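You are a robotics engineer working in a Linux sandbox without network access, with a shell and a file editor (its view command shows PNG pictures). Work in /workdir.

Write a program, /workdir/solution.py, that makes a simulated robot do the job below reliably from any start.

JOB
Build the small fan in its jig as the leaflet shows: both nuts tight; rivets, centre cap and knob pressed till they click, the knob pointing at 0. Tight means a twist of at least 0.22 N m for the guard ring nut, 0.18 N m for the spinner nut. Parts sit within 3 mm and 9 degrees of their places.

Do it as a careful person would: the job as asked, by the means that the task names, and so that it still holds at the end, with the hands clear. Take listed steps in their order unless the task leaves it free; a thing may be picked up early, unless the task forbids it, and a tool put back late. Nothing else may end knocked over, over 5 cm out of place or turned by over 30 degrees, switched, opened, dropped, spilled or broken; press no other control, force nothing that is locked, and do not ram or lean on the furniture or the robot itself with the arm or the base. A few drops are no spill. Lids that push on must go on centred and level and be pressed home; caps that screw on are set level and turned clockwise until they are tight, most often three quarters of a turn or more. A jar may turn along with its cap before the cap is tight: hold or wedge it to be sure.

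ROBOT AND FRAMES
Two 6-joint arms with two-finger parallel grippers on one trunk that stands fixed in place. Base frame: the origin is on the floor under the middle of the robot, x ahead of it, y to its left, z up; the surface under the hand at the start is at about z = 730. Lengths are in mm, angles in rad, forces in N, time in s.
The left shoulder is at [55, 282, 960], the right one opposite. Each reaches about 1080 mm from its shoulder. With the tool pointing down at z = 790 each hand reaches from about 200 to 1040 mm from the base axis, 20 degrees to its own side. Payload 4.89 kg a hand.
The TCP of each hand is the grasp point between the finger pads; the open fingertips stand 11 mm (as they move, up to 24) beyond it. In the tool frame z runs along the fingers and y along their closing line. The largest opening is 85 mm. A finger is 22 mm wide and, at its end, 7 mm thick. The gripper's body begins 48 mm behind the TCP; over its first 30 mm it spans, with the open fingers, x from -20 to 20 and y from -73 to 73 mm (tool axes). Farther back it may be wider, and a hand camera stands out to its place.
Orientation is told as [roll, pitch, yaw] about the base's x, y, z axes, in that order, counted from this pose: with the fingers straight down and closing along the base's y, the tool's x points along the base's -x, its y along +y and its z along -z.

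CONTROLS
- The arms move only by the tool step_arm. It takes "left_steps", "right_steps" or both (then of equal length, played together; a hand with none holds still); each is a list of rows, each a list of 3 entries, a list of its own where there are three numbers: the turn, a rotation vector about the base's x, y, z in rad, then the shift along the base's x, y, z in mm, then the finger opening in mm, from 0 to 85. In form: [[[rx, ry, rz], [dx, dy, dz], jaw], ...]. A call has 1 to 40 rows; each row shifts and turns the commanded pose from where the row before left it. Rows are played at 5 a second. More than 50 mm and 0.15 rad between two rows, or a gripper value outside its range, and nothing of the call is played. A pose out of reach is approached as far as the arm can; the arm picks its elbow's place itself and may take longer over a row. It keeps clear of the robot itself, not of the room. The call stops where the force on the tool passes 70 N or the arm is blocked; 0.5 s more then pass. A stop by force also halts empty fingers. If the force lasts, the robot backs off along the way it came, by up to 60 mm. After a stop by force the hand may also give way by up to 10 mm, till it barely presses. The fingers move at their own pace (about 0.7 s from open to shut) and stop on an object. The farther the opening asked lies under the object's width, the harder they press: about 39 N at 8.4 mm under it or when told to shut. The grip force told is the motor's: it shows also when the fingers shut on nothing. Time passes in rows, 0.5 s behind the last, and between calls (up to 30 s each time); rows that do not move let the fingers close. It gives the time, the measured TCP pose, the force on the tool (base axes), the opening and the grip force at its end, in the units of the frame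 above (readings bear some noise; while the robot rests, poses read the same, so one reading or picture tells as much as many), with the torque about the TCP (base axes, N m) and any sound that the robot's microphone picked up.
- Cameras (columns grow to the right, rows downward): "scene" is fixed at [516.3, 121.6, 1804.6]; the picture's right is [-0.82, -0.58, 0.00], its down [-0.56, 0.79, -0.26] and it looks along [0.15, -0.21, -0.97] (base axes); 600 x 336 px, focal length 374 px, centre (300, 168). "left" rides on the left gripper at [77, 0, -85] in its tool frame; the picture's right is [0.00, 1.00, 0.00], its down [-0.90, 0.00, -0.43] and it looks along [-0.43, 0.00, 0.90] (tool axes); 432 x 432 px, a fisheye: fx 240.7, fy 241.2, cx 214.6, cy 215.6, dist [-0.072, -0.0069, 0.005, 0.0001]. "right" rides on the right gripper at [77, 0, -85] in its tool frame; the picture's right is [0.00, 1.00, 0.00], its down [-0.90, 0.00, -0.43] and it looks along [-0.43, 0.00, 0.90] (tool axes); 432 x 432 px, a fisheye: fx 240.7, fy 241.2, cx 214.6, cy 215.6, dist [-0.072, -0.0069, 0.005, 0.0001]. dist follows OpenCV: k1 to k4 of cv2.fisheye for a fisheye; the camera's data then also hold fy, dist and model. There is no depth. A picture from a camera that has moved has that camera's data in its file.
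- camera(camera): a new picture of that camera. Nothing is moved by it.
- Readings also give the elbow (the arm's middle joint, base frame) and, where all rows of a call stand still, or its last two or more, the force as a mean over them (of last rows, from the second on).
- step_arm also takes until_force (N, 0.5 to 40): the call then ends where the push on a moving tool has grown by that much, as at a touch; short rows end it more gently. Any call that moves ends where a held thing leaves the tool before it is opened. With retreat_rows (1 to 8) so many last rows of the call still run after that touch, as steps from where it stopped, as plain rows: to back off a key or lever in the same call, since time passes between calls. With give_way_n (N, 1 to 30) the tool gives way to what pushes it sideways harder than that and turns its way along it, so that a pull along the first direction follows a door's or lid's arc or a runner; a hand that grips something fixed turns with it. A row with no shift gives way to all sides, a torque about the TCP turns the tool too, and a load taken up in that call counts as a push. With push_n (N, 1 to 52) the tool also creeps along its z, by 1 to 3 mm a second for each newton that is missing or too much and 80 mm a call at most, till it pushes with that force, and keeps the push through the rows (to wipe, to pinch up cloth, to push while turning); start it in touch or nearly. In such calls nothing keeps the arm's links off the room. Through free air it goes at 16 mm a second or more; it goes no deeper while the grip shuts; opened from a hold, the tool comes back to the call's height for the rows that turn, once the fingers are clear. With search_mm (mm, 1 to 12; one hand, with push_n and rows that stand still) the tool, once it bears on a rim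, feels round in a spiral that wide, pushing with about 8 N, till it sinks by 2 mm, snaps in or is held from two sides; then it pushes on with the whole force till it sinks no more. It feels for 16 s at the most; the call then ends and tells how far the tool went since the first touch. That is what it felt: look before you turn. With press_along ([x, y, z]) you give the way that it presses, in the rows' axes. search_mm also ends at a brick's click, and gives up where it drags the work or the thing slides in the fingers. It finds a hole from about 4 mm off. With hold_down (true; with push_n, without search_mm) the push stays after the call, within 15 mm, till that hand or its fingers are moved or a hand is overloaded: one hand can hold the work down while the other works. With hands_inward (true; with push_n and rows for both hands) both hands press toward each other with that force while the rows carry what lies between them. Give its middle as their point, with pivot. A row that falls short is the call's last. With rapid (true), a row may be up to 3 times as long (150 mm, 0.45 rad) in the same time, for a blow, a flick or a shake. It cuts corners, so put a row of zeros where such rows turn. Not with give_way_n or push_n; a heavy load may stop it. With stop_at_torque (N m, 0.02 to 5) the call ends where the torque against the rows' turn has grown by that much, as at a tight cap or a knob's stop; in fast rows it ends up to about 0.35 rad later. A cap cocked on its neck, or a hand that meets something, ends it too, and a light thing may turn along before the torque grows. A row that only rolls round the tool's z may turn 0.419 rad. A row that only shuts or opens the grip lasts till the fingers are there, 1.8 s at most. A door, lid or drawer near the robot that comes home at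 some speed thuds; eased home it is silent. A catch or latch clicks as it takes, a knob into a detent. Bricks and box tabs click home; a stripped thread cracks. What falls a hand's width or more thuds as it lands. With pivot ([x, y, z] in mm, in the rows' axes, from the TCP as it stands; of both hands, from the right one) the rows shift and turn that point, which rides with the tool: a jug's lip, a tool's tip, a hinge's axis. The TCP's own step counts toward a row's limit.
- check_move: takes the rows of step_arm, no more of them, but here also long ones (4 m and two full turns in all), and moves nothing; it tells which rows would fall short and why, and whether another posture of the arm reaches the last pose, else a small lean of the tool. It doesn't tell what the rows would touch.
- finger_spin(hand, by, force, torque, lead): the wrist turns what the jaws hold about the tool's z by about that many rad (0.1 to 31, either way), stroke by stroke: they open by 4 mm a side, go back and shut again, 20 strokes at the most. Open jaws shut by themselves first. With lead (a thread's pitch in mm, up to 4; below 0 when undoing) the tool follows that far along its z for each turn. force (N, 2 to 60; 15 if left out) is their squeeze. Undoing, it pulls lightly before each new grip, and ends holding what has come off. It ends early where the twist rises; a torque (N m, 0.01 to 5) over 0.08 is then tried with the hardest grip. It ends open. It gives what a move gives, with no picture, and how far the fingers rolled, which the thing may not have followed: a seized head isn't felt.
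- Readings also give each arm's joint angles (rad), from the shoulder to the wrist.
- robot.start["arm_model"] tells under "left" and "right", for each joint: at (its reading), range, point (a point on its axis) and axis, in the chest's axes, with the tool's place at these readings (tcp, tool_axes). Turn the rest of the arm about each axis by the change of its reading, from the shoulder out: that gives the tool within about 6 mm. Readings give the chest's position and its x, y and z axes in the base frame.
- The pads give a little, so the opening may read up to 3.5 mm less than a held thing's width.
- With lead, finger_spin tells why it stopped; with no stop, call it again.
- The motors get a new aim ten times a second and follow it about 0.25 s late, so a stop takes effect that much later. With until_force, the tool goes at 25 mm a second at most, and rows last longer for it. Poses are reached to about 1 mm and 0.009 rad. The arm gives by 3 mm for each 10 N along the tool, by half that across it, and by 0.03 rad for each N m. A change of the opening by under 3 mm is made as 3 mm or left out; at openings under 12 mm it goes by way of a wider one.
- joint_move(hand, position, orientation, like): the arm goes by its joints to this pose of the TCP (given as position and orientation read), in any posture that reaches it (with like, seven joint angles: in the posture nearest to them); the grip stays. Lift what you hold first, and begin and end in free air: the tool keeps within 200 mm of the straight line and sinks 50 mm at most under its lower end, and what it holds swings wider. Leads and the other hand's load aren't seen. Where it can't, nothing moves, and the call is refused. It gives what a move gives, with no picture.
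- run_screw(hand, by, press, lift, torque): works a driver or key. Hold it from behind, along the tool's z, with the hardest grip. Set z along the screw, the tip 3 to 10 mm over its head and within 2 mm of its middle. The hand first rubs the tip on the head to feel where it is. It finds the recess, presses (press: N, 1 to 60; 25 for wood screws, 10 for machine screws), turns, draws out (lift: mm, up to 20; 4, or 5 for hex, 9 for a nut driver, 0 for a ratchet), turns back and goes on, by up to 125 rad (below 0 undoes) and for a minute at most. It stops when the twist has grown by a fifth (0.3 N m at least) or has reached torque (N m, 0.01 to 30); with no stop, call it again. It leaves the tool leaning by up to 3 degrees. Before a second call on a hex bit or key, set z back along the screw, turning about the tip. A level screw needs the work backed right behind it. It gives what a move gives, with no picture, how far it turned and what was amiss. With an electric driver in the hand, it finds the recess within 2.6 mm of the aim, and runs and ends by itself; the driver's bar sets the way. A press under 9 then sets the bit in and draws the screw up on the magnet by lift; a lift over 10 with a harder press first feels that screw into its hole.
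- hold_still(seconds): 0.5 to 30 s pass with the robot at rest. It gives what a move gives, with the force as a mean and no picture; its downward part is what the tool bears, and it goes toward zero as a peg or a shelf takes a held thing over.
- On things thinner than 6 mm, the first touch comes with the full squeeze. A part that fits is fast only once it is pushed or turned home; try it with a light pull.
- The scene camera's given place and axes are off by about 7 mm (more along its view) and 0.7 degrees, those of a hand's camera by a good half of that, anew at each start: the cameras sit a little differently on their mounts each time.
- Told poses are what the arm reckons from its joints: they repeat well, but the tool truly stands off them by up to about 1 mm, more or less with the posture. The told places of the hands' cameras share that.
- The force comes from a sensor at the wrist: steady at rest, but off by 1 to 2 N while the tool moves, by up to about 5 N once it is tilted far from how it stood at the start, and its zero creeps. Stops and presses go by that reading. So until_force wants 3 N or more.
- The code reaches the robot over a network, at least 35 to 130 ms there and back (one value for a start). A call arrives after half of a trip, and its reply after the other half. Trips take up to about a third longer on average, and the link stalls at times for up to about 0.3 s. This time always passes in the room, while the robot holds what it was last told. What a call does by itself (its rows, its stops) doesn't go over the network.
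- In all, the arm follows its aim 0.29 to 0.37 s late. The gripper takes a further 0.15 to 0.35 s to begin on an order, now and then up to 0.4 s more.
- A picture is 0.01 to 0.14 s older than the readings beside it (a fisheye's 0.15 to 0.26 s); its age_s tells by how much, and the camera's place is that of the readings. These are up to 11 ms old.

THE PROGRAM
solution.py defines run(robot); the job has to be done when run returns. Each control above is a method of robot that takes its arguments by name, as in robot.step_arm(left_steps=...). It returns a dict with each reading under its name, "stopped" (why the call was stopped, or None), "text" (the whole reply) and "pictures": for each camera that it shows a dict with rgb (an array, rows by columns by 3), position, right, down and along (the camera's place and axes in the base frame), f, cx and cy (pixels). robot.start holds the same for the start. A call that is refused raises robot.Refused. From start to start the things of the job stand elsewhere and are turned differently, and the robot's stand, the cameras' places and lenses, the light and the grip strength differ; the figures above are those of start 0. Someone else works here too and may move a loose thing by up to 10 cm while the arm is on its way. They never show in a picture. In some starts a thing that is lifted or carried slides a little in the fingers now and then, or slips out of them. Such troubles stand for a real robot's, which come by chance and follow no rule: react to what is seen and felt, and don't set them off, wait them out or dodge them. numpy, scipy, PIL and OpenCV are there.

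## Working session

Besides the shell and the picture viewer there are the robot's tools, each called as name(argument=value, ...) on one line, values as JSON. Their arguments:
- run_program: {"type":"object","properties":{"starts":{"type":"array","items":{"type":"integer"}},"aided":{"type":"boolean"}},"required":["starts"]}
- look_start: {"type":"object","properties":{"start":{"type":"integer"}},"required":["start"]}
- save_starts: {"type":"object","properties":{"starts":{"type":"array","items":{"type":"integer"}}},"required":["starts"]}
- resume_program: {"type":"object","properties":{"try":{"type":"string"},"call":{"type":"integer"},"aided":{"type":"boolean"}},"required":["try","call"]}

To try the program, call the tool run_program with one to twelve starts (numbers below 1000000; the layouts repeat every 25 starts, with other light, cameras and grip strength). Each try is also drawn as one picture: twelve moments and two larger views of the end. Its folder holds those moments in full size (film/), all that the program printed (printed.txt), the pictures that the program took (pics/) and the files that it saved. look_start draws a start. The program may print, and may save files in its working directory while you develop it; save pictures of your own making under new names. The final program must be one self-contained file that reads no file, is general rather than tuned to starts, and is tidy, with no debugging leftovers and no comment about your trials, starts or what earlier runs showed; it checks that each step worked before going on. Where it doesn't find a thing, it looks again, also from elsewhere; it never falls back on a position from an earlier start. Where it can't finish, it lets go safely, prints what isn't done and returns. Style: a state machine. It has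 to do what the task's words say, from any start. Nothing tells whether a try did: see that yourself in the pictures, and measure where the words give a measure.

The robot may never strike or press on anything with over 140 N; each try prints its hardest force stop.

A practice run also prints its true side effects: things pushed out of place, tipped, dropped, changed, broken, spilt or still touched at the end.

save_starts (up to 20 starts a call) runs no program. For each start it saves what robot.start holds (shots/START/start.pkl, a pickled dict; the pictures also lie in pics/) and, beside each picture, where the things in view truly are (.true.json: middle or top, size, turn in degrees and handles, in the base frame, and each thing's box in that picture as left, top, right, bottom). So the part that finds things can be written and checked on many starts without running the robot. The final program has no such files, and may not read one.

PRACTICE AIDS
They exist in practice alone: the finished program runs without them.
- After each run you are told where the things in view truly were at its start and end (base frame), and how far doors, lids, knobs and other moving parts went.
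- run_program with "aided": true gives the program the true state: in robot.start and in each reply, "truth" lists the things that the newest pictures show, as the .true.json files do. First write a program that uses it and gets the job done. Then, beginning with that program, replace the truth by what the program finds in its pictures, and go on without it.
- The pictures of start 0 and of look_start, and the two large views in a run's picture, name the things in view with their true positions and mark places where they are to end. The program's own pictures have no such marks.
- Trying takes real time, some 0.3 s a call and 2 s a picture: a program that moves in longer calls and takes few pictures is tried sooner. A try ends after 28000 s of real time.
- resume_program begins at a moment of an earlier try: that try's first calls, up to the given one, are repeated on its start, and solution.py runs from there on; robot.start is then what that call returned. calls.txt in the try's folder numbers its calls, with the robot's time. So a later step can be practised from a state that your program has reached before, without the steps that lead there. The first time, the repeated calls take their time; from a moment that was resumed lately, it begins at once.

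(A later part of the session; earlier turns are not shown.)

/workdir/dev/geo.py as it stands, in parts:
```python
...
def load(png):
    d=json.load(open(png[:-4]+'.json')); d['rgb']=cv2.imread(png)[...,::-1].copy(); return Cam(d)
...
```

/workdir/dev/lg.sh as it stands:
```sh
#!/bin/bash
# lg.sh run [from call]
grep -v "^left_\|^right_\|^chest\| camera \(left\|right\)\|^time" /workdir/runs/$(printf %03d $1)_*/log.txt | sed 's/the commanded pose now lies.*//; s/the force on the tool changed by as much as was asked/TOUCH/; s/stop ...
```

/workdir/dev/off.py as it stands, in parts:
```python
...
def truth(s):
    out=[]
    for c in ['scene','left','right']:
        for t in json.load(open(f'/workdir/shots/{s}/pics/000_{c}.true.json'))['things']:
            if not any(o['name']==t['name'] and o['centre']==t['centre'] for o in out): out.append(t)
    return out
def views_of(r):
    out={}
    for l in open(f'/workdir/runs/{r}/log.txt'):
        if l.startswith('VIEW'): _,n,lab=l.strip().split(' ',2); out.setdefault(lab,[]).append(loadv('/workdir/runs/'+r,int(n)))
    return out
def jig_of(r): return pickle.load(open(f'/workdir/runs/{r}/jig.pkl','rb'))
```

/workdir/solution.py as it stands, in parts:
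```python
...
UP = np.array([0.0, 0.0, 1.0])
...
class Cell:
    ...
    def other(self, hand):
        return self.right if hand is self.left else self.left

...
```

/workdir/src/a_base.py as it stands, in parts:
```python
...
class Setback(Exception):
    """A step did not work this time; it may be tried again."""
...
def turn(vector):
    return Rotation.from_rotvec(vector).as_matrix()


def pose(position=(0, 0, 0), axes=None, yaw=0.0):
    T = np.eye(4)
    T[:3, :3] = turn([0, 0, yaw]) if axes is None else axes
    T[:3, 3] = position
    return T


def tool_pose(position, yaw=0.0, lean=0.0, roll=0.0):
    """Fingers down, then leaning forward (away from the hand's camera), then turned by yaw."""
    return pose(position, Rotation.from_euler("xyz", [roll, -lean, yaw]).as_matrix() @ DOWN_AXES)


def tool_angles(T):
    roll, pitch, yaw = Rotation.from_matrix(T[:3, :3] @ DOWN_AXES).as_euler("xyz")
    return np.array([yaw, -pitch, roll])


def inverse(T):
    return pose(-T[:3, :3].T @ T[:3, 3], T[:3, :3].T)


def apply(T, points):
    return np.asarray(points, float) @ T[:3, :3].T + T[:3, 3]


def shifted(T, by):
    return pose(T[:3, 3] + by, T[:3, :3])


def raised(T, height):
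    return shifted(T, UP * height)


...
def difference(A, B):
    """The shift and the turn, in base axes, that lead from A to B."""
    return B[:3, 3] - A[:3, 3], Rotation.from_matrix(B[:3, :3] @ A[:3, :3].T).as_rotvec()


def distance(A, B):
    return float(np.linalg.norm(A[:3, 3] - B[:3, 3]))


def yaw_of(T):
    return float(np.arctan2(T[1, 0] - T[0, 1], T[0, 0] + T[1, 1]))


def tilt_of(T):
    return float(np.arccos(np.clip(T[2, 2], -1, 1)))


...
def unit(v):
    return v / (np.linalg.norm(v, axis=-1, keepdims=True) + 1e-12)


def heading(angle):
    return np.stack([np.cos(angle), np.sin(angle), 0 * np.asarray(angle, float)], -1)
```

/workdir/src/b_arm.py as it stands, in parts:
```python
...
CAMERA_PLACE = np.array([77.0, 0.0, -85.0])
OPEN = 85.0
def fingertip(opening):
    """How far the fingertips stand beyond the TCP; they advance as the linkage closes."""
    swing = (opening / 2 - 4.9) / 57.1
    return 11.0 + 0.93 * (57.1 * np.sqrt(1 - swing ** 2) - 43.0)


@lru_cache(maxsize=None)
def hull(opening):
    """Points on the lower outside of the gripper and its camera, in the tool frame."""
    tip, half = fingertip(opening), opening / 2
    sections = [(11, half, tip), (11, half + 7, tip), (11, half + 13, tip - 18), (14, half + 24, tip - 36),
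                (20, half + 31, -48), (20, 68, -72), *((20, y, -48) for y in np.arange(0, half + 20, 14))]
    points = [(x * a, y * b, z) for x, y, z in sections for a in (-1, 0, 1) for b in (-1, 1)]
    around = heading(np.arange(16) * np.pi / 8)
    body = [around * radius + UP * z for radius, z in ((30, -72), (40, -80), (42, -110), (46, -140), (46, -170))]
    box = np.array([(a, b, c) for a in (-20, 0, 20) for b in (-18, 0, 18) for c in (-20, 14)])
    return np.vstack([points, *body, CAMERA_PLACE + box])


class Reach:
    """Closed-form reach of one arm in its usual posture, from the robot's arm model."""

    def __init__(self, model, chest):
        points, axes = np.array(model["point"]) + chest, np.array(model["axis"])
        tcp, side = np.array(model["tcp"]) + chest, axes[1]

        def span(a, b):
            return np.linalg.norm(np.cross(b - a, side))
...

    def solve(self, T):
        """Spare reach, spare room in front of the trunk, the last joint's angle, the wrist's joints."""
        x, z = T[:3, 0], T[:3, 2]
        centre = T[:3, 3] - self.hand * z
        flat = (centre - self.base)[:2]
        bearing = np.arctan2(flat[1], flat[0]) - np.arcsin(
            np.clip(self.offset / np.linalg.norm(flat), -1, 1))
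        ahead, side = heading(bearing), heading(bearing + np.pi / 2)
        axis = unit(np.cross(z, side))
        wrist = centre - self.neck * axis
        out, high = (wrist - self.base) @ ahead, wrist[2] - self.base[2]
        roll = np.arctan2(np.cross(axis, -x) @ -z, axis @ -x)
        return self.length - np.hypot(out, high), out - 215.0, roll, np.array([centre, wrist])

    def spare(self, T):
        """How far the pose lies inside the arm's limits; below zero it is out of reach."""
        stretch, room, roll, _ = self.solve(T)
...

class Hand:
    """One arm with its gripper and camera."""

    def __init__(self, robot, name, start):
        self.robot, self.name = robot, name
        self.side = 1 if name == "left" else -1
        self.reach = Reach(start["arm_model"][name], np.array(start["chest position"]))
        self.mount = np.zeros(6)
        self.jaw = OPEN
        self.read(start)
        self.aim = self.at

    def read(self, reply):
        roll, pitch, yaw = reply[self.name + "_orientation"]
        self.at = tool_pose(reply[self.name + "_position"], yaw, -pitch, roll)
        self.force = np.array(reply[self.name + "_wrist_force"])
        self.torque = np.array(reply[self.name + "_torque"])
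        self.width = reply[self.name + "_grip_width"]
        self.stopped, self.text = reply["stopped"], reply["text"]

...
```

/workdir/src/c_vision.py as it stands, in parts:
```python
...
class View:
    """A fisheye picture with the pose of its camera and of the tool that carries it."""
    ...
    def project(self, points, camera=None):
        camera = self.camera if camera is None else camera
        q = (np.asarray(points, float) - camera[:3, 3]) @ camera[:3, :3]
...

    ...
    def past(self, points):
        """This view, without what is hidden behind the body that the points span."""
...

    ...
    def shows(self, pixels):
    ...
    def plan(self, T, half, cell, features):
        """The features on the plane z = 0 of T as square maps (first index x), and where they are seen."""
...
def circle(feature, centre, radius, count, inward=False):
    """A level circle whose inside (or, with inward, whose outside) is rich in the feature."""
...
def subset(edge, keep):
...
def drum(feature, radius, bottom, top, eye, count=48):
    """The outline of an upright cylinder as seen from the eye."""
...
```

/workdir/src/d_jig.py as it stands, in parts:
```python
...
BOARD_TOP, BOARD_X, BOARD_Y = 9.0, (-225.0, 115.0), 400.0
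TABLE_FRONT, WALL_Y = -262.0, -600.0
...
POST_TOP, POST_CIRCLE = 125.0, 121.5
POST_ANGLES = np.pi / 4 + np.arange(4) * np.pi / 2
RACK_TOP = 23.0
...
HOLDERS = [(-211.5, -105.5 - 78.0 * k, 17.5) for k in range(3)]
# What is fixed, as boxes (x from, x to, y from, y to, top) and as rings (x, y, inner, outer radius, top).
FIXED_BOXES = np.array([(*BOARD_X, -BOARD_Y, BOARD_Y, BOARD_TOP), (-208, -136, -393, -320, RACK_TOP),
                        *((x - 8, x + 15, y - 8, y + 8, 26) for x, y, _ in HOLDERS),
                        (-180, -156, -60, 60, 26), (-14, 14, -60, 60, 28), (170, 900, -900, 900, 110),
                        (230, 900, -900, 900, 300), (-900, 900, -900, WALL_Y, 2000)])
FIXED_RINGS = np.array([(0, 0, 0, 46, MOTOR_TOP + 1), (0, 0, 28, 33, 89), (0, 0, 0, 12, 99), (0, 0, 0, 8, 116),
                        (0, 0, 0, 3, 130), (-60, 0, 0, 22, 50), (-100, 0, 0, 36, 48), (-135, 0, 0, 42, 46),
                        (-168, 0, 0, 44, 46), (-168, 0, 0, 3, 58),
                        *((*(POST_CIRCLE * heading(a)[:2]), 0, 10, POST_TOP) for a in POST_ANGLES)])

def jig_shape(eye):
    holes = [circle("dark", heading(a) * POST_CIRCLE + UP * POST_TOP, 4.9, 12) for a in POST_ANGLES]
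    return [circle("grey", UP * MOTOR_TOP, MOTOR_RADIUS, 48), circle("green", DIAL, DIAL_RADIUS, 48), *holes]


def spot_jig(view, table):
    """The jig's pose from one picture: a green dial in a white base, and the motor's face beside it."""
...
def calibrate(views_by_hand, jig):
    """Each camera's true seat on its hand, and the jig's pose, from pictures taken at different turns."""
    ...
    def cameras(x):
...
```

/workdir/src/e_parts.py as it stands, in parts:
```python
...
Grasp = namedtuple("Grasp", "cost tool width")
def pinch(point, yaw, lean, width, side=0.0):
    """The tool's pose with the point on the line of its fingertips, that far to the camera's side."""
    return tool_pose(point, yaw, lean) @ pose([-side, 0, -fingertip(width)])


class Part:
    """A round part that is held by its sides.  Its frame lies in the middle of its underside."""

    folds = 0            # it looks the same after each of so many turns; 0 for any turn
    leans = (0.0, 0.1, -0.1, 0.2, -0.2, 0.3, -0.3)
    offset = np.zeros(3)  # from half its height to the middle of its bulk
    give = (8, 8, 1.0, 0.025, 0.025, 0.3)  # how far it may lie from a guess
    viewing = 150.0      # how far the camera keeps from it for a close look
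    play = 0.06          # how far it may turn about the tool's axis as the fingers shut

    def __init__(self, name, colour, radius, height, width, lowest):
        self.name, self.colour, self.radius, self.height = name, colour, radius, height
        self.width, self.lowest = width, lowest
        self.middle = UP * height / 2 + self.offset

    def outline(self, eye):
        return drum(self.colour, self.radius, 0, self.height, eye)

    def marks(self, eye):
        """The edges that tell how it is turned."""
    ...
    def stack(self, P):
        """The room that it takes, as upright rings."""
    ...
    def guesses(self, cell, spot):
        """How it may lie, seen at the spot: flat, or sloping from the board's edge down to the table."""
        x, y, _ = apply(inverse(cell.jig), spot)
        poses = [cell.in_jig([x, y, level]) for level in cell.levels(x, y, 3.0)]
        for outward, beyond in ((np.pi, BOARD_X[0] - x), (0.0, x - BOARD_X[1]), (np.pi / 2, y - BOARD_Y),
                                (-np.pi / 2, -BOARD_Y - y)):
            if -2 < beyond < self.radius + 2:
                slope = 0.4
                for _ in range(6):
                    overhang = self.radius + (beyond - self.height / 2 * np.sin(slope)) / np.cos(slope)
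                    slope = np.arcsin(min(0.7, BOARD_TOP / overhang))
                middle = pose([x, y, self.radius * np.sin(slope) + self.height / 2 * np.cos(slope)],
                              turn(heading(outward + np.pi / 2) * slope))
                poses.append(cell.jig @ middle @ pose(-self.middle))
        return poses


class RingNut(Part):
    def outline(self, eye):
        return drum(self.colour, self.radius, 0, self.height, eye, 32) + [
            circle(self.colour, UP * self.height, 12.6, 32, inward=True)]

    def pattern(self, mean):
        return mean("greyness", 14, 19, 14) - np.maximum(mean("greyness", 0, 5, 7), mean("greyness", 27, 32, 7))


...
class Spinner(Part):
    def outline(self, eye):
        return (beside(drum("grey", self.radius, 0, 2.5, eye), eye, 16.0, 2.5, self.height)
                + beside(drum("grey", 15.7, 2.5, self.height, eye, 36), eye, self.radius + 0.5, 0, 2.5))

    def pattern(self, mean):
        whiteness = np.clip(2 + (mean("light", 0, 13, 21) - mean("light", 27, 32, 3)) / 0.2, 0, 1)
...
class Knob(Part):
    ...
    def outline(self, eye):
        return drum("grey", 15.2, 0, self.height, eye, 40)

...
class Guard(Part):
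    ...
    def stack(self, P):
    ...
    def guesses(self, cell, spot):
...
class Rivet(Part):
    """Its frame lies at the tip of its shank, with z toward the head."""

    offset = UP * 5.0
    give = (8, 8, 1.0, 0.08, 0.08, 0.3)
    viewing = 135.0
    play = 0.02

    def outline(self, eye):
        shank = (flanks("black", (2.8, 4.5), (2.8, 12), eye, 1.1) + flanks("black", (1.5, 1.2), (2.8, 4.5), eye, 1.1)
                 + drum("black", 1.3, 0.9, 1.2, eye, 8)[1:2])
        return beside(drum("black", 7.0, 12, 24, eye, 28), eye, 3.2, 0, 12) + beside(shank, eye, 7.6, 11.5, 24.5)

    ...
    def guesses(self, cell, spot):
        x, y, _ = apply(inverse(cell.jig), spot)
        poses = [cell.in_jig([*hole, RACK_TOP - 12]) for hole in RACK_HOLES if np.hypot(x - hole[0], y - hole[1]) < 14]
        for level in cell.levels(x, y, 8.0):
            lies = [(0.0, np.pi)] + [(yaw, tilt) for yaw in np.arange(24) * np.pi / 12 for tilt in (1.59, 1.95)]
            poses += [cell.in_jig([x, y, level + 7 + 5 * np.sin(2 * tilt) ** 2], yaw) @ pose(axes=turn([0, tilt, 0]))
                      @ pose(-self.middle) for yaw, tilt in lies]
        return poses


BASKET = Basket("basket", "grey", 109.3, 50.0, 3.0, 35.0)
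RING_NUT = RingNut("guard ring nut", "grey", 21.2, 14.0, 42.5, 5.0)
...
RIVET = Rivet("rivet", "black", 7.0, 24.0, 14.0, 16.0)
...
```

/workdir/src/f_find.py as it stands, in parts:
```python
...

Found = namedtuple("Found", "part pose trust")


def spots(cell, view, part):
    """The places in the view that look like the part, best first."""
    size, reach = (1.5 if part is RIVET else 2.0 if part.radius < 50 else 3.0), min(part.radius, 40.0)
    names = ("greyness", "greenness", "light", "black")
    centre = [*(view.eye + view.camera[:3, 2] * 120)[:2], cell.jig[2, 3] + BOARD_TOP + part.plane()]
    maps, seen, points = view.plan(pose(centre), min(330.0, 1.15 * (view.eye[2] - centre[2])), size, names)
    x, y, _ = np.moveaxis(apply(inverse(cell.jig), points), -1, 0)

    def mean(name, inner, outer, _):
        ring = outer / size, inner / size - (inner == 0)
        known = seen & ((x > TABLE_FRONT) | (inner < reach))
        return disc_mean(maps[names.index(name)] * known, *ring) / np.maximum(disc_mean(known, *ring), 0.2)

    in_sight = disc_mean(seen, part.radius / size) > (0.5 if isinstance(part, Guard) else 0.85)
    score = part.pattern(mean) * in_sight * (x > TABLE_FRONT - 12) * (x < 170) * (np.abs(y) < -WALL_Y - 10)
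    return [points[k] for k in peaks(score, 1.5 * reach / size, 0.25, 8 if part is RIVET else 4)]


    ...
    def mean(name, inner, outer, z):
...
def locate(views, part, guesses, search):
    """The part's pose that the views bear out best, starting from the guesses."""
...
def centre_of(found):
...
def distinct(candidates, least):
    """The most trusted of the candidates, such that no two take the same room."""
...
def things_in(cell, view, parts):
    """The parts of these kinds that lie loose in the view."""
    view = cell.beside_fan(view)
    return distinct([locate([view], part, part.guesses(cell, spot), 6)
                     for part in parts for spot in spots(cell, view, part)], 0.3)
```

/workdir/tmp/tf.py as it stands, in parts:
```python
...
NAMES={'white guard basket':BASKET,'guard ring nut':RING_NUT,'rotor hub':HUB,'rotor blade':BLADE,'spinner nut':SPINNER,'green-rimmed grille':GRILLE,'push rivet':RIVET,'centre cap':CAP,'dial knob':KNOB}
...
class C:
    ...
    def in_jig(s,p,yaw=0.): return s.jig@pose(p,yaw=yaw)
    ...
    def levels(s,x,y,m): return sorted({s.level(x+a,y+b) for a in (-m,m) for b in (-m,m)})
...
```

View /workdir/tmp/m.png

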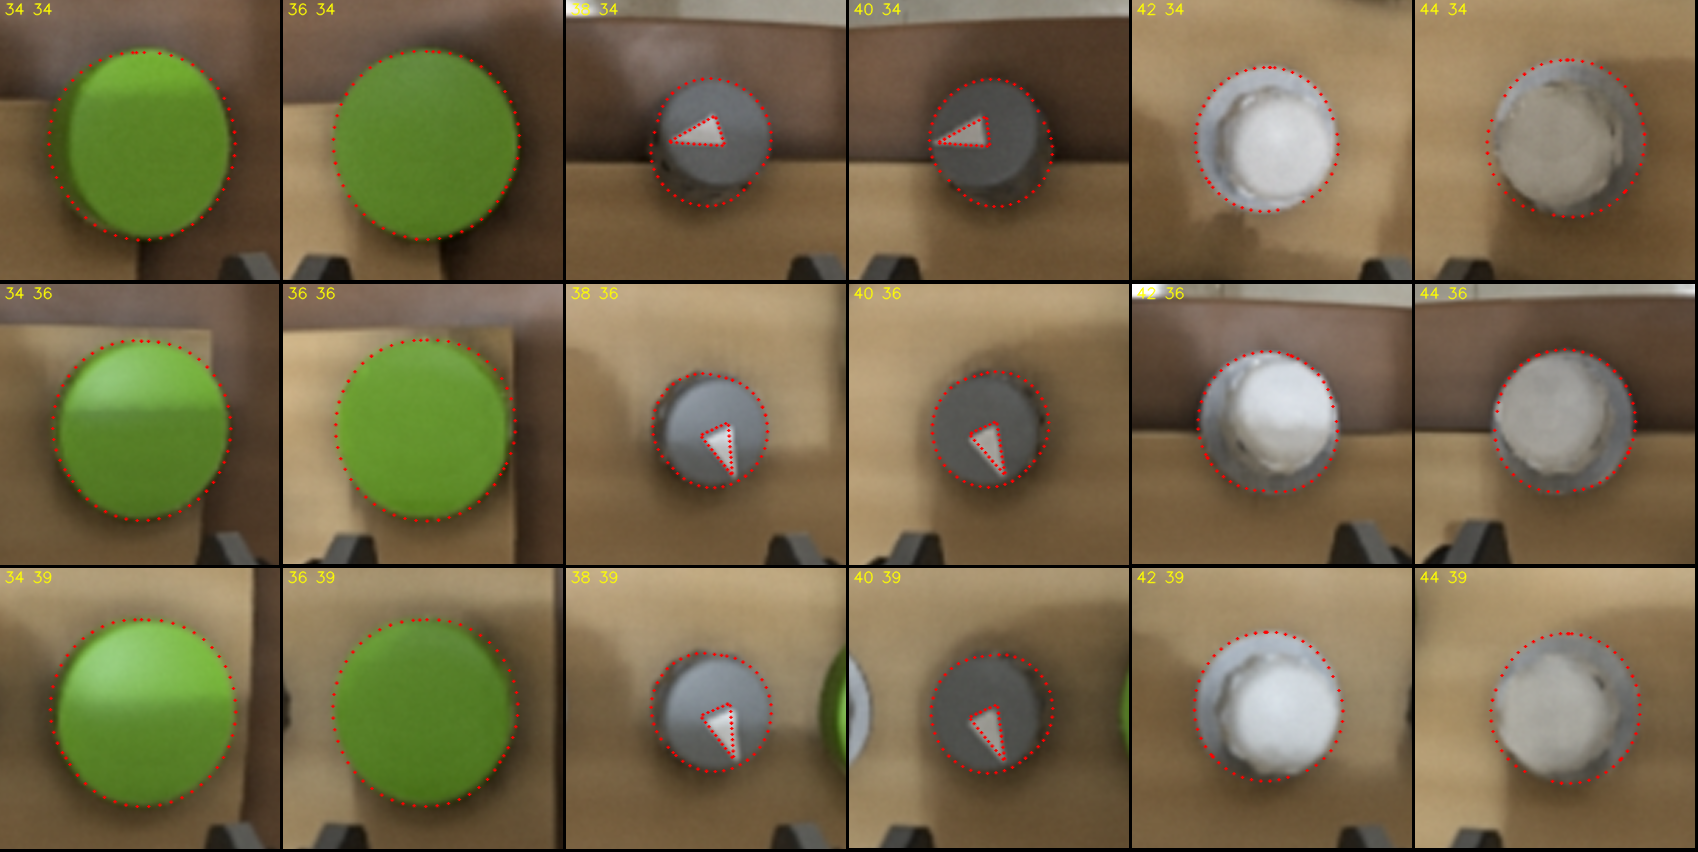

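```bash
cd /workdir; python3 - <<'P'
s=open('src/e_parts.py').read()
s=s.replace('''        poses = [cell.in_jig([x, y, level]) for level in cell.levels(x, y, 3.0)]
''','''        poses = [cell.in_jig([x, y, BOARD_TOP])] if BOARD_TOP in cell.levels(x, y, 2.0) else []
        if 0 in cell.levels(x, y, 0.0) and BOARD_TOP not in cell.levels(x, y, self.radius - 4):
            poses.append(cell.in_jig([x, y, 0]))
''')
s=s.replace("if -2 < beyond < self.radius + 2:","if -5 < beyond < self.radius + 2:")
s=s.replace('''        return drum(self.colour, self.radius, 0, self.height, eye)

    def marks''','''        return drum(self.colour, self.radius - 0.2, 0, self.height, eye) + self.crown(self.radius - 0.3, eye)

    def crown(self, radius, eye):
        """The stretch of its top's rim that is seen against its own side."""
        rim = circle("any", UP * self.height, radius, 36)
        return [subset(rim, np.sum(rim.outward * unit(eye - rim.points), 1) > 0.12)]

    def marks''')
s=s.replace('''self.radius + 0.5, 0, 2.5))
''','''self.radius + 0.5, 0, 2.5)
                + self.crown(13.6, eye))
''')
s=s.replace('''        return drum("grey", 15.2, 0, self.height, eye, 40)''','''        return drum("grey", 15.0, 0, self.height - 1.5, eye, 40) + self.crown(13.6, eye)''')
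s=s.replace("give = (8, 8, 1.0, 0.025, 0.025, 0.3)","give = (8, 8, 0.6, 0.02, 0.02, 0.3)")
s=s.replace("give = (8, 8, 1.0, 0.08, 0.08, 0.3)","give = (8, 8, 0.7, 0.04, 0.04, 0.3)")
open('src/e_parts.py','w').write(s)
P
python3 tmp/tp.py C,K,S,H,r 34 36 39 28 48 44 | sed 's/ y-\?0\b//g; s/, /,/g'; python3 - <<'P'
src=open('/workdir/tmp/tf.py').read().split("if __name__")[0]; exec(src)
for s,nm in ((34,'centre cap'),(36,'spinner nut'),(34,'dial knob'),(28,'rotor hub'),(39,'centre cap'),(36,'dial knob'),(34,'spinner nut'),(34,'guard ring nut')):
    r='018_start%d'%s; V=views_of(r); c=C(jig_of(r)); t=[t for t in truth(s%25) if t['name']==nm][0]; part=NAMES[nm]
    o=[]
    G=part.guesses(c,np.array(t['centre'],float)); 
    if t['tilt']: G.append(pose(np.array(t['centre'],float)-UP*part.height/2))
    else: G+=[pose(t['centre'],turn(a))@pose(-part.middle) for a in ([0.4,0,0],[0,-0.4,0])]
    for g in G:
        f=locate(V[nm],part,[g],8); o.append('%.0f->%.0f: %.2f'%(np.degrees(tilt_of(g)),np.degrees(tilt_of(f.pose)),f.trust))
    print(s,nm,t['tilt'],o)
P
```

```text
34 C65 d[-0.0,1.7,2.0] t2/16 | K77 d[0.2,0.4,1.5] t28/28 y-3 | S73 d[-0.2,0.3,0.6] t1/0 | H75 d[-0.3,0.7,1.6] t1/0 | r83 d[0.8,0.9,0.1] t94/91 | r68 d[0.1,1.7,0.6] t94/91
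36 C88 d[-0.2,0.9,-0.8] t1/0 | K61 d[0.3,0.4,-0.7] t1/0 | S60 d[-0.2,-0.8,0.6] t22/22 | H78 d[-0.4,0.2,0.8] t1/0 y1 | r80 d[-0.4,-0.2,-0.5] t90/91 | r69 d[-0.1,0.3,0.6] t117/111
39 C83 d[-0.0,0.5,-1.9] t1/0 | K64 d[0.1,0.8,-0.7] t2/0 y-2 | S72 d[-0.6,0.3,-0.4] t1/0 | H71 d[-0.2,0.5,0.8] t2/0
28 C84 d[0.4,0.8,-1.3] t1/0 | K71 d[0.2,0.6,0.2] t3/0 y1 | S76 d[-0.2,0.3,-0.0] t2/0 | H75 d[-0.4,0.2,1.2] t13/15 y1 | r71 d[-0.8,1.1,0.0] t91/91 | r69 d[1.0,1.9,0.6] t93/91
48 C81 d[-0.6,0.1,-1.0] t2/0 | K72 d[-0.4,-0.8,-0.4] t2/0 y1 | S72 d[-0.8,-0.3,0.2] t1/0 | H85 d[-0.6,-0.2,0.9] t1/0 | r88 d[-0.5,-0.3,-1.2] t92/91 | r59 d[0.9,0.0,-3.5] t93/113
44 C88 d[-0.6,0.6,-1.3] t0/0 | K68 d[-0.4,0.4,-0.6] t4/0 y-1 | S71 d[-1.0,-0.1,-0.2] t1/0 | H87 d[-0.6,0.0,0.9] t2/0 | r68 d[-0.5,0.7,-0.3] t93/91
34 centre cap 16 ['0->1: 0.62', '33->31: 0.55', '0->1: 0.54']
36 spinner nut 22 ['22->19: 0.66', '0->1: 0.78']
34 dial knob 28 ['27->26: 0.80', '0->3: 0.50']
28 rotor hub 15 ['15->13: 0.77', '0->6: 0.72']
39 centre cap 0 ['0->1: 0.83', '23->23: 0.79', '23->23: 0.82']
36 dial knob 0 ['0->0: 0.60', '23->20: 0.55', '23->20: 0.46']
34 spinner nut 0 ['0->1: 0.72', '23->21: 0.59', '23->21: 0.70']
34 guard ring nut 0 ['0->0: 0.65', '23->21: 0.48', '23->21: 0.57']
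```

```bash
cd /workdir; python3 - <<'P'
s=open('src/b_arm.py').read()
old=s[s.index("@lru_cache"):s.index("class Reach")]
new='''@lru_cache(maxsize=None)
def hull(opening):
    """Points on the outside of the gripper and its camera, in the tool frame."""
    tip, half = fingertip(opening), opening / 2
    finger = [(11, half + out, tip - back) for out, back in (
        (0, 0), (3.5, 0), (7, 0), (0, 7), (9, 7), (0, 14), (11, 12), (13, 18), (17, 24), (21, 30))]
    sections = [*finger, (14, half + 24, tip - 36), (20, half + 31, -48), (20, 68, -72),
                *((20, y, -48) for y in np.arange(0, half + 20, 14))]
    points = [(x * a, y * b, z) for x, y, z in sections for a in (-1, -0.5, 0, 0.5, 1) for b in (-1, 1)]
    around = heading(np.arange(16) * np.pi / 8)
    body = [around * radius + UP * z for radius, z in ((30, -72), (40, -80), (42, -110), (46, -140), (46, -170))]
    box = np.array([(a, b, c) for a in (-20, 0, 20) for b in (-18, 0, 18) for c in (-20, 14)])
    return np.vstack([points, *body, CAMERA_PLACE + box])


'''
s=s.replace(old,new)
old=s[s.index("    def solve(self, T):"):s.index("class Hand:")]
new='''    def solve(self, T):
        x, z = T[:3, 0], T[:3, 2]
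        centre = T[:3, 3] - self.hand * z
        flat = (centre - self.base)[:2]
        bearing = np.arctan2(flat[1], flat[0]) - np.arcsin(np.clip(self.offset / np.hypot(*flat), -1, 1))
        ahead = heading(bearing)
        across = np.array([-z[2] * ahead[0], -z[2] * ahead[1], z @ ahead])
        axis = unit(across)
        wrist = centre - self.neck * axis
        out, high = (wrist - self.base) @ ahead, wrist[2] - self.base[2]
        roll = np.arctan2(-axis @ T[:3, 1], -axis @ x)
        supple = min(self.roll_limit - abs(roll), np.linalg.norm(across) - 0.6)
        return Posture(self.length - np.hypot(out, high), out - 215.0, 200.0 * supple, roll, np.array([centre, wrist]))


'''
s=s.replace(old,new)
s=s.replace('''class Reach:''','''# What is left of the arm's length, of the room before the trunk and of the wrist's range (below zero: nothing);
# the last joint's angle; where the wrist's joints are.
Posture = namedtuple("Posture", "stretch room supple roll wrist")


class Reach:''')
old=s[s.index("        self.jaw = OPEN\n"):]
new='''        self.jaw, self.clicked = OPEN, False
        self.read(start)
        self.aim = self.at

    def read(self, reply):
        roll, pitch, yaw = reply[self.name + "_orientation"]
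        self.at = tool_pose(reply[self.name + "_position"], yaw, -pitch, roll)
        self.force = np.array(reply[self.name + "_wrist_force"])
        self.width = reply[self.name + "_grip_width"]
        self.stopped, self.text = reply["stopped"] or "", reply["text"]
        self.clicked |= any(line.startswith("heard") and ("snap" in line or "click" in line)
                            for line in self.text.split("\\n"))

    def play(self, path, rest=0, **options):
        """Play the poses as rows, then `rest` still rows.  True if nothing stopped the hand."""
        path = list(path)
        path += [path[-1] if path else self.aim] * rest
        for first in range(0, len(path), 40):
            rows = []
            for T in path[first:first + 40]:
                shift, rotation = difference(self.aim, T)
                shift, rotation = shift.round(1), rotation.round(3)
                rows.append([rotation.tolist(), shift.tolist(), round(float(self.jaw), 1)])
                self.aim = pose(self.aim[:3, 3] + shift, turn(rotation) @ self.aim[:3, :3])
            self.read(self.robot.step_arm(**{self.name + "_steps": rows}, **options))
            if self.stopped or "out of reach" in self.text:
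                self.aim = self.at
                return False
        return True

    def line(self, goal, stride=30.0, start=None):
        start = self.aim if start is None else start
        shift, rotation = difference(start, goal)
        count = int(max(1, np.ceil(np.linalg.norm(shift) / stride), np.ceil(np.linalg.norm(rotation) / 0.12)))
        return [pose(start[:3, 3] + shift * k / count, turn(rotation * k / count) @ start[:3, :3])
                for k in range(1, count + 1)]

    def glide(self, path, rest=2):
        """Follow the poses through free air.  At rest the aim is drawn toward where the hand truly is."""
        if not self.play(path, rest):
            raise Setback(f"the {self.name} hand was held up: {self.stopped or 'out of reach'}")
        if rest >= 2:
            shift, rotation = difference(self.aim, self.at)
            self.aim = pose(self.aim[:3, 3] + shift * (1.0 if np.linalg.norm(shift) > 1.5 else 0.3),
                            turn(rotation * (1.0 if np.linalg.norm(rotation) > 0.018 else 0.3)) @ self.aim[:3, :3])

    def move(self, goal, stride=30.0, rest=2):
        self.glide(self.line(goal, stride), rest)

    def settle(self, goal, tolerance):
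        """Move to the goal, and take out what the joints' dead band leaves by short hops."""
        self.move(goal, 10.0)
        for _ in range(4):
            shift, rotation = difference(self.at, goal)
            if np.linalg.norm(shift[:2]) < tolerance and np.linalg.norm(rotation) < 0.025 * tolerance:
                return
            hop = pose(goal[:3, 3] + UP * 2.5, turn([0, 0, 0.02]) @ goal[:3, :3])
            self.glide([hop, hop, goal])

    def touch(self, way, force, stride=2.0):
        """Shift by the vector till the hand meets something.  True if it did."""
        start = self.aim
        if self.play(self.line(shifted(start, way), stride), until_force=force):
            return False
        if "as was asked" not in self.stopped:
            raise Setback(f"the {self.name} hand was held up: {self.stopped or 'out of reach'}")
        self.aim = shifted(start, unit(way) * (difference(start, self.at)[0] @ unit(way)))
        return True

    def press(self, force, **options):
        """Push straight down with the force, then ease off.  Returns the pose under the push."""
        self.play([], rest=7, push_n=force, press_along=[0, 0, -1], **options)
        pressed = self.at
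        if not self.stopped:
            self.play([], rest=5, push_n=2.0, press_along=[0, 0, -1])
        self.aim = self.at
        return pressed

    def spin(self, **options):
        self.read(self.robot.finger_spin(hand=self.name, **options))
        self.aim, self.jaw = self.at, self.width

    def grip(self, opening):
        self.jaw = float(np.clip(opening, 0.0, OPEN))
        self.play([], rest=1)

    def picture(self):
        return View(self.robot.camera(camera=self.name)["pictures"][self.name], self)
'''
s=s.replace(old,new)
open('src/b_arm.py','w').write(s)

s=open('src/d_jig.py').read()
old=s[s.index("FIXED_BOXES = "):s.index("FIXED_RINGS")]
new='''FIXED_BOXES = np.array([(TABLE_FRONT, 900, -900, 900, 0), (*BOARD_X, -BOARD_Y, BOARD_Y, BOARD_TOP),
                        (-208, -136, -393, -320, RACK_TOP), *((x - 8, x + 15, y - 8, y + 8, 26) for x, y, _ in HOLDERS),
                        (-180, -156, -60, 60, 26), (-14, 14, -60, 60, 28),
                        (170, 900, -900, 900, 110), (230, 900, -900, 900, 300)])
'''
s=s.replace(old,new)
open('src/d_jig.py','w').write(s)

s=open('src/a_base.py').read()
old=s[s.index("def tool_angles"):s.index("def inverse")]
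s=s.replace(old,"")
open('src/a_base.py','w').write(s)

s=open('src/e_parts.py').read()
old=s[s.index("        poses = [cell.in_jig([x, y, BOARD_TOP])] if"):s.index("class RingNut")]
new='''        around = heading(np.arange(180) * np.pi / 90)
        borne = on_board(x + self.radius * around[:, 0], y + self.radius * around[:, 1])
        beyond = self.radius * np.cos(np.pi * borne.mean())
        poses = [cell.in_jig([x, y, level]) for level, likely in (
            (BOARD_TOP, beyond < 2.2), (0.0, beyond > self.radius - 3)) if likely]
        if beyond > 0.3 and borne.any():
            slope = 0.4
            for _ in range(6):
                overhang = self.radius + (beyond - self.height / 2 * np.sin(slope)) / np.cos(slope)
                slope = np.arcsin(min(0.7, BOARD_TOP / overhang))
            middle = pose([x, y, self.radius * np.sin(slope) + self.height / 2 * np.cos(slope)],
                          turn(unit(np.cross(around[borne].sum(0), UP)) * slope))
            poses.append(cell.jig @ middle @ pose(-self.middle))
        return poses


'''
s=s.replace(old,new)
old=s[s.index("        for level in cell.levels(x, y, 8.0):"):s.index("BASKET = ")]
new='''        belly = np.array([(2.8, 0, 3), (2.8, 0, 7), (2.8, 0, 11), (7, 0, 15), (7, 0, 21)])
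        for level in {BOARD_TOP * on_board(x + dx, y + dy) for dx in (-5, 5) for dy in (-5, 5)}:
            poses.append(self.lying(cell.in_jig([x, y, level]), np.pi))
            for yaw in np.arange(24) * np.pi / 12:
                for tilt in (1.59, 1.75, 1.9, 2.05, 2.2):
                    P = self.lying(cell.in_jig([x, y, level], yaw), tilt)
                    if np.all(apply(P, belly)[:, 2] > cell.ground(apply(P, belly), (), -1.5) - 1.0):
                        poses.append(P)
                        break
        return poses

    def lying(self, floor, tilt):
        """The rivet with its head on the floor, its belly (x) down and its shank toward the floor's -x."""
        return floor @ pose(UP * 7 * (np.sin(tilt) - np.cos(tilt)), turn([0, tilt, 0])) @ pose(-self.middle)

    def turns(self, P):
        if 0.5 < tilt_of(P) < 2.6:
            return [P @ pose(yaw=np.arctan2(-P[2, 1], -P[2, 0]))]
        return super().turns(P)

    def grasps(self, P):
        tilt, head = tilt_of(P), self.width
        if tilt <= 0.5:
            return [Grasp(abs(lean) + 0.02 * abs(side), pinch(
                UP * (self.lowest + (11 - abs(side)) * np.sin(abs(lean))), 0, lean, head, side), head)
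                for lean, side in ((0, 0), (0, 4), (0, -4), (0.15, 4), (0.3, 6), (0.45, 7), (0.6, 7), (-0.3, -6))]
        if tilt >= 2.6:
            return [Grasp(0.0, pinch(UP * 22, 0, np.pi, head, side), head) for side in (6.5, -6.5)]
        level = pose(self.middle, turn([0, -tilt, 0]))
        depth = 7 * (np.sin(tilt) - np.cos(tilt)) - 2.2
        ways = [(0.3 + 0.02 * abs(along - 1), [along, 0, -depth], 0.0, head) for along in (1, -4, 6)]
        if tilt < 1.72:
            ways += [(0.8 + 0.02 * abs(side), [-4.6, side, -depth], np.pi / 2, 23.2) for side in (0, 6, -6)]
            ways.append((1.2, [-17.5, 0, -3.5], 0.0, 5.6))
        grasps = [Grasp(cost, level @ pinch(point, yaw + flip, 0, width), width)
                  for cost, point, yaw, width in ways for flip in (0, np.pi)]
        return grasps + [Grasp(0.0, pinch([4.8, 0, 26], yaw, lean, head), head)
                         for yaw, lean in ((0, np.pi / 2), (np.pi, -np.pi / 2))]


'''
s=s.replace(old,new)
s=s.replace("tool_pose(point, yaw, lean) @","tool_pose(point, yaw, lean) @")
open('src/e_parts.py','w').write(s)
s=open('src/d_jig.py').read()
s=s.replace('''def jig_shape(eye):''','''def on_board(x, y):
    return (x > BOARD_X[0]) & (x < BOARD_X[1]) & (np.abs(y) < BOARD_Y)


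def jig_shape(eye):''')
open('src/d_jig.py','w').write(s)
P
cat > src/g_cell.py <<'P'


# ---------------------------------------------------------------- the work cell

SWEEP = [(-130, 170), (-110, 330), (-130, -170), (-170, -350), (10, -280), (10, 280), (-120, 470), (-120, -470)]


class Cell:
    """Both hands, the jig's pose and what stands in the way; moves through free air."""

    def __init__(self, robot):
        self.left, self.right = Hand(robot, "left", robot.start), Hand(robot, "right", robot.start)
        self.jig = pose([800.0, -50.0, 730.0])
        self.loose, self.built = [], []
        self.unseen = 170.0      # how high things may stand where nobody has looked yet

    def in_jig(self, position, yaw=0.0):
        return self.jig @ pose(position, yaw=yaw)

    def hand_for(self, point):
        return self.left if apply(inverse(self.jig), point)[1] > 0 else self.right

    # ---- room

    def rings(self, without=None):
        """The room that the parts take."""
        return [ring for found in self.loose + self.built if found is not without
                for ring in found.part.stack(found.pose)]

    def ground(self, points, rings, margin=0.0):
        """The height of whatever stands under each point, or within margin of it."""
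        fixed = np.c_[apply(self.jig, FIXED_RINGS[:, :3])[:, :2], FIXED_RINGS[:, 2:] + [0, 0, self.jig[2, 3]]]
        cx, cy, inner, outer, top = np.vstack([fixed, np.reshape(rings, (-1, 5))]).T
        away = np.hypot(points[:, :1] - cx, points[:, 1:2] - cy)
        on_rings = (away < outer + margin) & ((away > inner - margin) | (inner == 0))
        x, y, _ = apply(inverse(self.jig), points).T[..., None]
        near, far, right, left, high = FIXED_BOXES.T
        on_boxes = (x > near - margin) & (x < far + margin) & (y > right - margin) & (y < left + margin)
        high = self.jig[2, 3] + np.maximum(high, self.unseen)
        return np.maximum((on_rings * top).max(1), (on_boxes * high).max(1))

    def clearance(self, hand, T, opening, rings, margin, load=()):
        """How far the hand, with the load's points (tool frame), is above everything."""
        points = apply(T, np.vstack([hull(round(opening)), np.reshape(load, (-1, 3))]))
        wrist = hand.reach.solve(T).wrist - UP * 65
        return min(np.min(points[:, 2] - self.ground(points, rings, margin)),
                   np.min(wrist[:, 2] - self.ground(wrist, rings, 60.0)))

    def off_wall(self, hand, T):
        """The spare room between the arm and the wall."""
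        corners = apply(T, [(97, 0, -85), (0, 73, -48), (0, -73, -48), (0, 50, 12), (0, -50, 12)])
        y = apply(inverse(self.jig), np.vstack([hand.reach.solve(T).wrist, corners]))[:, 1]
        return min(y[:2].min() - 65, y[2:].min() - 20) - WALL_Y

    def reaches(self, hand, T):
        return min(hand.reach.solve(T)[:3]) > 2 and self.off_wall(hand, T) > 0

    def within_reach(self, hand, T):
        """The pose, shifted level till the arm reaches it."""
        inward = unit((hand.reach.base - T[:3, 3]) * [1, 1, 0])
        for _ in range(100):
            posture = hand.reach.solve(T)
            way = (posture.stretch < 2) * inward - (posture.room < 0) * inward + (self.off_wall(hand, T) < 0) * self.jig[:3, 1]
            if not way.any():
                break
            T = shifted(T, 3.0 * way)
        return T

    # ---- moves

    def crossing(self, hand, goal):
        """Poses from where the hand is to the goal, turning the way that its last joint allows."""
        start = hand.aim
        normal = np.cross(start[:3, 2], goal[:3, 2])
        swing = unit(normal) * np.arctan2(np.linalg.norm(normal), start[:3, 2] @ goal[:3, 2])
        short = yaw_of((turn(swing) @ start[:3, :3]).T @ goal[:3, :3])
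        for twist in (short, short - np.sign(short) * 2 * np.pi):
            count = int(max(2, distance(start, goal) / 25, np.hypot(twist, np.linalg.norm(swing)) / 0.11)) + 1
            path = [pose(start[:3, 3] + s * (goal - start)[:3, 3], turn(s * swing) @ start[:3, :3] @ turn(UP * s * twist))
                    for s in np.linspace(0, 1, count + 1)]
            if np.abs(np.diff([hand.reach.solve(T).roll for T in path])).max() < 2.0:
                break
        return path

    def travel(self, hand, goal, load=(), rest=2):
        """Go up as far as is needed, across, and down to the goal."""
        path, rings = self.crossing(hand, goal), self.rings()
        opening = max(hand.width, hand.jaw)
        lifts = np.array([max(0.0, 12.0 - self.clearance(hand, T, opening, rings, 16.0, load)) for T in path])
        heights = np.array([T[2, 3] for T in path])
        needed = maximum_filter(heights + lifts, 3, mode="nearest")
        roof = np.minimum(np.maximum.accumulate(needed), np.maximum.accumulate(needed[::-1])[::-1])
        rows, last = [], hand.aim
        for T in [self.within_reach(hand, raised(T, lift)) for T, lift in zip(path, roof - heights)] + [goal]:
            if np.abs(T - last).max() > 1e-3:
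                rows += hand.line(T, 40.0, last)
            last = T
        hand.glide(rows, rest)

    def park(self, hand):
        place = tool_pose([520.0, self.jig[1, 3] + (480.0 if hand is self.left else -330.0), 1060.0])
        if distance(hand.aim, place) > 60:
            self.travel(hand, place, rest=0)

    def take(self, hand):
        """Make room for this hand."""
        self.park(self.right if hand is self.left else self.left)
        return hand

    # ---- looking

    def look(self, hand, target, away, yaw=0.0, lean=-0.3):
        """A picture of the target from that far along the camera's axis, or from as near as is safe."""
        axes, rings = tool_pose([0, 0, 0], yaw, lean)[:3, :3], self.rings()
        for further in np.arange(away, away + 200, 8):
            T = self.within_reach(hand, pose(target - axes @ (CAMERA_PLACE + further * CAMERA_AXIS), axes))
            if self.clearance(hand, T, OPEN, rings, 16.0) > 12:
                break
        self.travel(self.take(hand), T)
        if hand.width < OPEN - 3:
            hand.grip(OPEN)
        return hand.picture()

    def look_twice(self, hand, target, away, lean=-0.3):
        sides = sorted((-0.3 * away, 0.3 * away), key=lambda side: abs(target[1] + side - hand.aim[1, 3]))
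        return [self.look(hand, target + [0, side, 0], away, lean=lean) for side in sides]

    def beside_fan(self, view):
        """The view without the fan and the jig's posts."""
        around = heading(np.arange(12) * np.pi / 6)
        bodies = [[(-168, 0, 43, 9), (-168, 0, 43, 46), (-60, 0, 22, 50)], [(0, 0, 46, 9), (0, 0, 46, 84), (0, 0, 3, 130)]]
        bodies += [[(x, y, 10, 9), (x, y, 10, POST_TOP)] for x, y, _ in heading(POST_ANGLES) * POST_CIRCLE]
        if len(self.built) > 1:
            bodies.append([(0, 0, 26, 176), (0, 0, 92, 130), (0, 0, 92, 100)])
        if len(self.built) > 7:
            bodies += [[(0, 0, 112, 136), (0, 0, 112, 120)]]
            bodies += [[(x, y, 14, 125), (x, y, 14, 145)] for x, y, _ in heading(POST_ANGLES) * POST_CIRCLE]
        for body in bodies:
            view = view.past(apply(self.jig, np.vstack([around * r + [x, y, z] for x, y, r, z in body])))
        return view

    def take_stock(self, view, wanted):
        """Bring the list of loose parts up to date with the view; wanted tells how many there are of each."""
        view = self.beside_fan(view)

        def in_plain_sight(found):
            ray = unit(centre_of(found) - view.eye)
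            return ray[2] < -0.87 and view.shows(view.project(apply(found.pose, found.part.body()))).all()

        kept = [found for found in self.loose if not in_plain_sight(found)]
        ranked = distinct(things_in(self, view, wanted) + kept, LEAST_TRUST)
        self.loose = [found for k, found in enumerate(ranked) if
                      sum(other.part is found.part for other in ranked[:k]) < wanted.get(found.part, 0) + (found.part is RIVET)]

    def survey(self):
        """Find the jig, and with it the true seats of both cameras."""
        hand, self.unseen = self.take(self.right), 170.0
        for place in ([600, -60, 1040], [680, -60, 1070], [600, 40, 1070], [600, -180, 1070]):
            self.travel(hand, tool_pose(place))
            jig = spot_jig(hand.picture(), self.jig[2, 3])
            if jig is not None:
                break
        else:
            raise Setback("the jig is not in sight")
        self.jig, self.unseen = pose([*jig[:2, 3], self.jig[2, 3]], yaw=yaw_of(jig)), 70.0
        views = []
        for hand in (self.right, self.left):
            self.take(hand)
            views.append([])
            for place, yaw, lean in (([-75, 0, 250], 0, 0), ([-120, 0, 190], 0, 0.5), ([-80, 15, 210], 1.57, 0),
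                                     ([-60, 0, 175], 0, -0.3), ([-80, -15, 210], -1.57, 0)):
                self.travel(hand, self.within_reach(hand, tool_pose(apply(self.jig, place), yaw, lean)))
                views[-1].append(hand.picture())
        mounts, jig, borne_out = calibrate(views, self.jig)
        if borne_out < 0.45:
            raise Setback("the pictures of the jig do not agree")
        (self.right.mount, self.left.mount), self.jig = mounts, jig
P
sed -i 's/^CAMERA_PLACE = .*/CAMERA_PLACE, CAMERA_AXIS = np.array([77.0, 0.0, -85.0]), np.array([-0.43, 0.0, 0.903])/' src/b_arm.py
python3 - <<'P'
s=open('/workdir/src/f_find.py').read()
s=s.replace('''    view = cell.beside_fan(view)
    return distinct([locate([view], part, part.guesses(cell, spot), 6)
                     for part in parts for spot in spots(cell, view, part)], 0.3)''','''    return [locate([view], part, part.guesses(cell, spot), 6) for part in parts for spot in spots(cell, view, part)]''')
s=s.replace('''Found = namedtuple("Found", "part pose trust")
''','''Found = namedtuple("Found", "part pose trust")
LEAST_TRUST = 0.4
''')
s=s.replace('''    maps, seen, points = view.plan(pose(centre), min(330.0, 1.15 * (view.eye[2] - centre[2])), size, names)''','''    half = (0.8 if part is RIVET else 1.0) * (view.eye[2] - centre[2]) + part.radius
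    maps, seen, points = view.plan(pose(centre), min(360.0, half), size, names)''')
s=s.replace("(np.abs(y) < -WALL_Y - 10)","(np.abs(y) < -WALL_Y - 30)")
open('/workdir/src/f_find.py','w').write(s)
P
python3 - <<'P'
exec(open('/workdir/dev/off.py').read())
d=pickle.load(open('/workdir/shots/0/start.pkl','rb'))
R=Reach(d['arm_model']['right'],np.array(d['chest position'])); print(R.hand,R.neck,R.length,R.offset,R.base)
for y in (0,0.5,-1): 
    T=tool_pose([587,-321,1038],y,0.2); x,z=T[:3,0],T[:3,2]; p=R.solve(T); ax=unit(p.wrist[0]-p.wrist[1]); print(p.roll, np.arctan2(np.cross(ax,-x)@-z,ax@-x), p[:3])
P
```

```text
242.02722 100.01589000000007 816.9400574613425 133.98911999999999 [  60.  -420.   959.8]
0.07222284284851072 0.07222284284851085 (np.float64(341.5723493794287), np.float64(157.2959328548568), np.float64(79.9786068504692))
0.6116690092894042 0.6116690092894042 (np.float64(338.5072555623967), np.float64(158.38452042727857), np.float64(78.65864706117911))
-1.0018046028886696 -1.0018046028886698 (np.float64(311.66205621853), np.float64(188.07011907354786), np.float64(77.1459676750224))
```

```bash
cd /workdir; wc -l src/*.py; for r in 12 13 14 15 16; do dev/lg.sh $r 0 300 | grep "push_n\|finger_spin" | cut -c1-300 | sed 's/the commanded pose is now.*//; s/it sank and bears again, or is held from two sides/SANK/'; done
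```

```text
   89 src/a_base.py
  161 src/b_arm.py
  263 src/c_vision.py
   81 src/d_jig.py
  353 src/e_parts.py
   78 src/f_find.py
  177 src/g_cell.py
 1202 total
#71 t146 R  3r d[0.0, 0.0, 0.0] j0 {'push_n': 8}-> 718.6,-107.8,856.1 o 0.004,0.007,0.004 F -2.1,-0.3,8.6 T -0.05,0.05,0.02 w 44/42 
#73 t176 R finger_spin  {'by': 6.0, 'force': 20, 'torque': 0.35, 'lead': 2}-> 718.6,-108.2,855.1 o 0.012,0.007,0.288 F 0,0.4,0.1 T -0.05,0.01,0 w 64.8/0 fingers rolled: 6.004 | strokes: 4
#75 t209 R finger_spin  {'by': 6.0, 'force': 20, 'torque': 0.35, 'lead': 2}-> 718.4,-108.2,853.8 o 0.014,0.005,0.576 F -0.2,0.2,-0.1 T -0.04,0,-0.01 w 64.8/0 fingers rolled: 6.004 | strokes: 4
#77 t230 R finger_spin  {'by': 6.0, 'force': 20, 'torque': 0.35, 'lead': 2}-> 718.3,-108.4,852.8 o 0.002,-0.005,-2.281 F 0.1,0.5,-0.1 T -0.05,0.03,0.02 w 64.8/0 fingers rolled: 6.004 | strokes: 3
#83 t306 R finger_spin  {'by': 31.0, 'force': 20, 'torque': 0.35, 'lead': 2}-> 718.3,-108.2,847.3 o -0.002,-0.008,-2.454 F 0,0.3,0.2 T -0.03,0.02,-0.01 w 64.8/0 fingers rolled: 15.882 | strokes: 6
#85 t344 R finger_spin  {'by': 31.0, 'force': 20, 'torque': 0.35, 'lead': 2}-> 717.7,-108,846.6 o 0.004,-0.002,0.791 F -0.1,0.3,0 T -0.03,0.02,-0.01 w 65.1/0 fingers rolled: 3.962 | strokes: 4 | stopped: the twist at the wrist rose to the torque asked for
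#109 t393 R  5r d[0.0, 0.0, 0.0] j0 {'push_n': 15, 'search_mm': 3}-> 717.6,-109.2,863.4 o 0.009,-0.012,0.005 F -0.7,0.1,0.6 T -0.03,-0.02,-0.02 w 48.7/42 the right tool went since the first touch: [-0.3, -1.8, 0.1] | row 5: SANK; the commanded pose is no
#146 t449 R  5r d[0.0, 0.0, 0.0] j0 {'push_n': 5, 'search_mm': 2}-> 754.4,-108.4,870.8 o -0.002,0.007,0.049 F 0,0,1.4 T -0.02,0.08,0.01 w 2.8/37 the right tool went since the first touch: [-0.3, -2.2, -14.2] | row 5: SANK; 
#188 t533 R  5r d[0.0, 0.0, 0.0] j0 {'push_n': 5, 'search_mm': 2}-> 697.6,-139,885.6 o 0.005,0.003,-2.11 F 1.7,0.1,6.1 T 0.08,-0.12,-0.05 w 2.8/37 the right tool went since the first touch: [-1.4, -1.6, -0.9]
#190 t536 R  5r d[0.0, 0.0, 0.0] j0 {'push_n': 5, 'search_mm': 2}-> 698.9,-139.2,885.4 o 0.007,0.005,-2.075 F 0.6,-1.7,6.4 T 0.09,-0.11,-0.05 w 2.8/36 the right tool went since the first touch: [-0.4, 1.0, -1.1]
#211 t572 R  3r d[0.0, 0.0, 0.0] j0 {'push_n': 6}-> 716.9,-108.2,895.2 o -0.005,-0.004,-0.014 F -0.9,-0.2,4.9 T -0.09,0.1,-0.02 w 31.9/41 
#212 t614 R finger_spin  {'by': 9.0, 'force': 20, 'torque': 0.3, 'lead': 1}-> 717.2,-108.5,892.1 o -0.003,-0.012,0.414 F 0.5,0.2,-0.1 T -0.02,0.09,-0.02 w 47.7/0 fingers rolled: 9.006 | strokes: 5
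#214 t683 R finger_spin  {'by': 31.0, 'force': 20, 'torque': 0.3, 'lead': 1}-> 718.1,-108.9,890.3 o -0.011,-0.002,-2.389 F -0.3,0.3,0.2 T -0.04,-0.01,0 w 47.7/0 fingers rolled: 18.5 | strokes: 7
#216 t750 R finger_spin  {'by': 31.0, 'force': 20, 'torque': 0.3, 'lead': 1}-> 718.2,-108.8,887.9 o 0.009,0.002,-2.375 F 0.1,0.1,0 T -0.01,0.04,-0.01 w 47.7/0 fingers rolled: 15.708 | strokes: 6
#218 t776 R finger_spin  {'by': 31.0, 'force': 20, 'torque': 0.3, 'lead': 1}-> 718.7,-108.9,887.8 o -0.005,0,-0.653 F -0.3,0.5,0.2 T -0.06,-0.04,-0.01 w 47.7/0 fingers rolled: 2.321 | strokes: 3 | stopped: the twist at the wrist rose to the torque asked for
```

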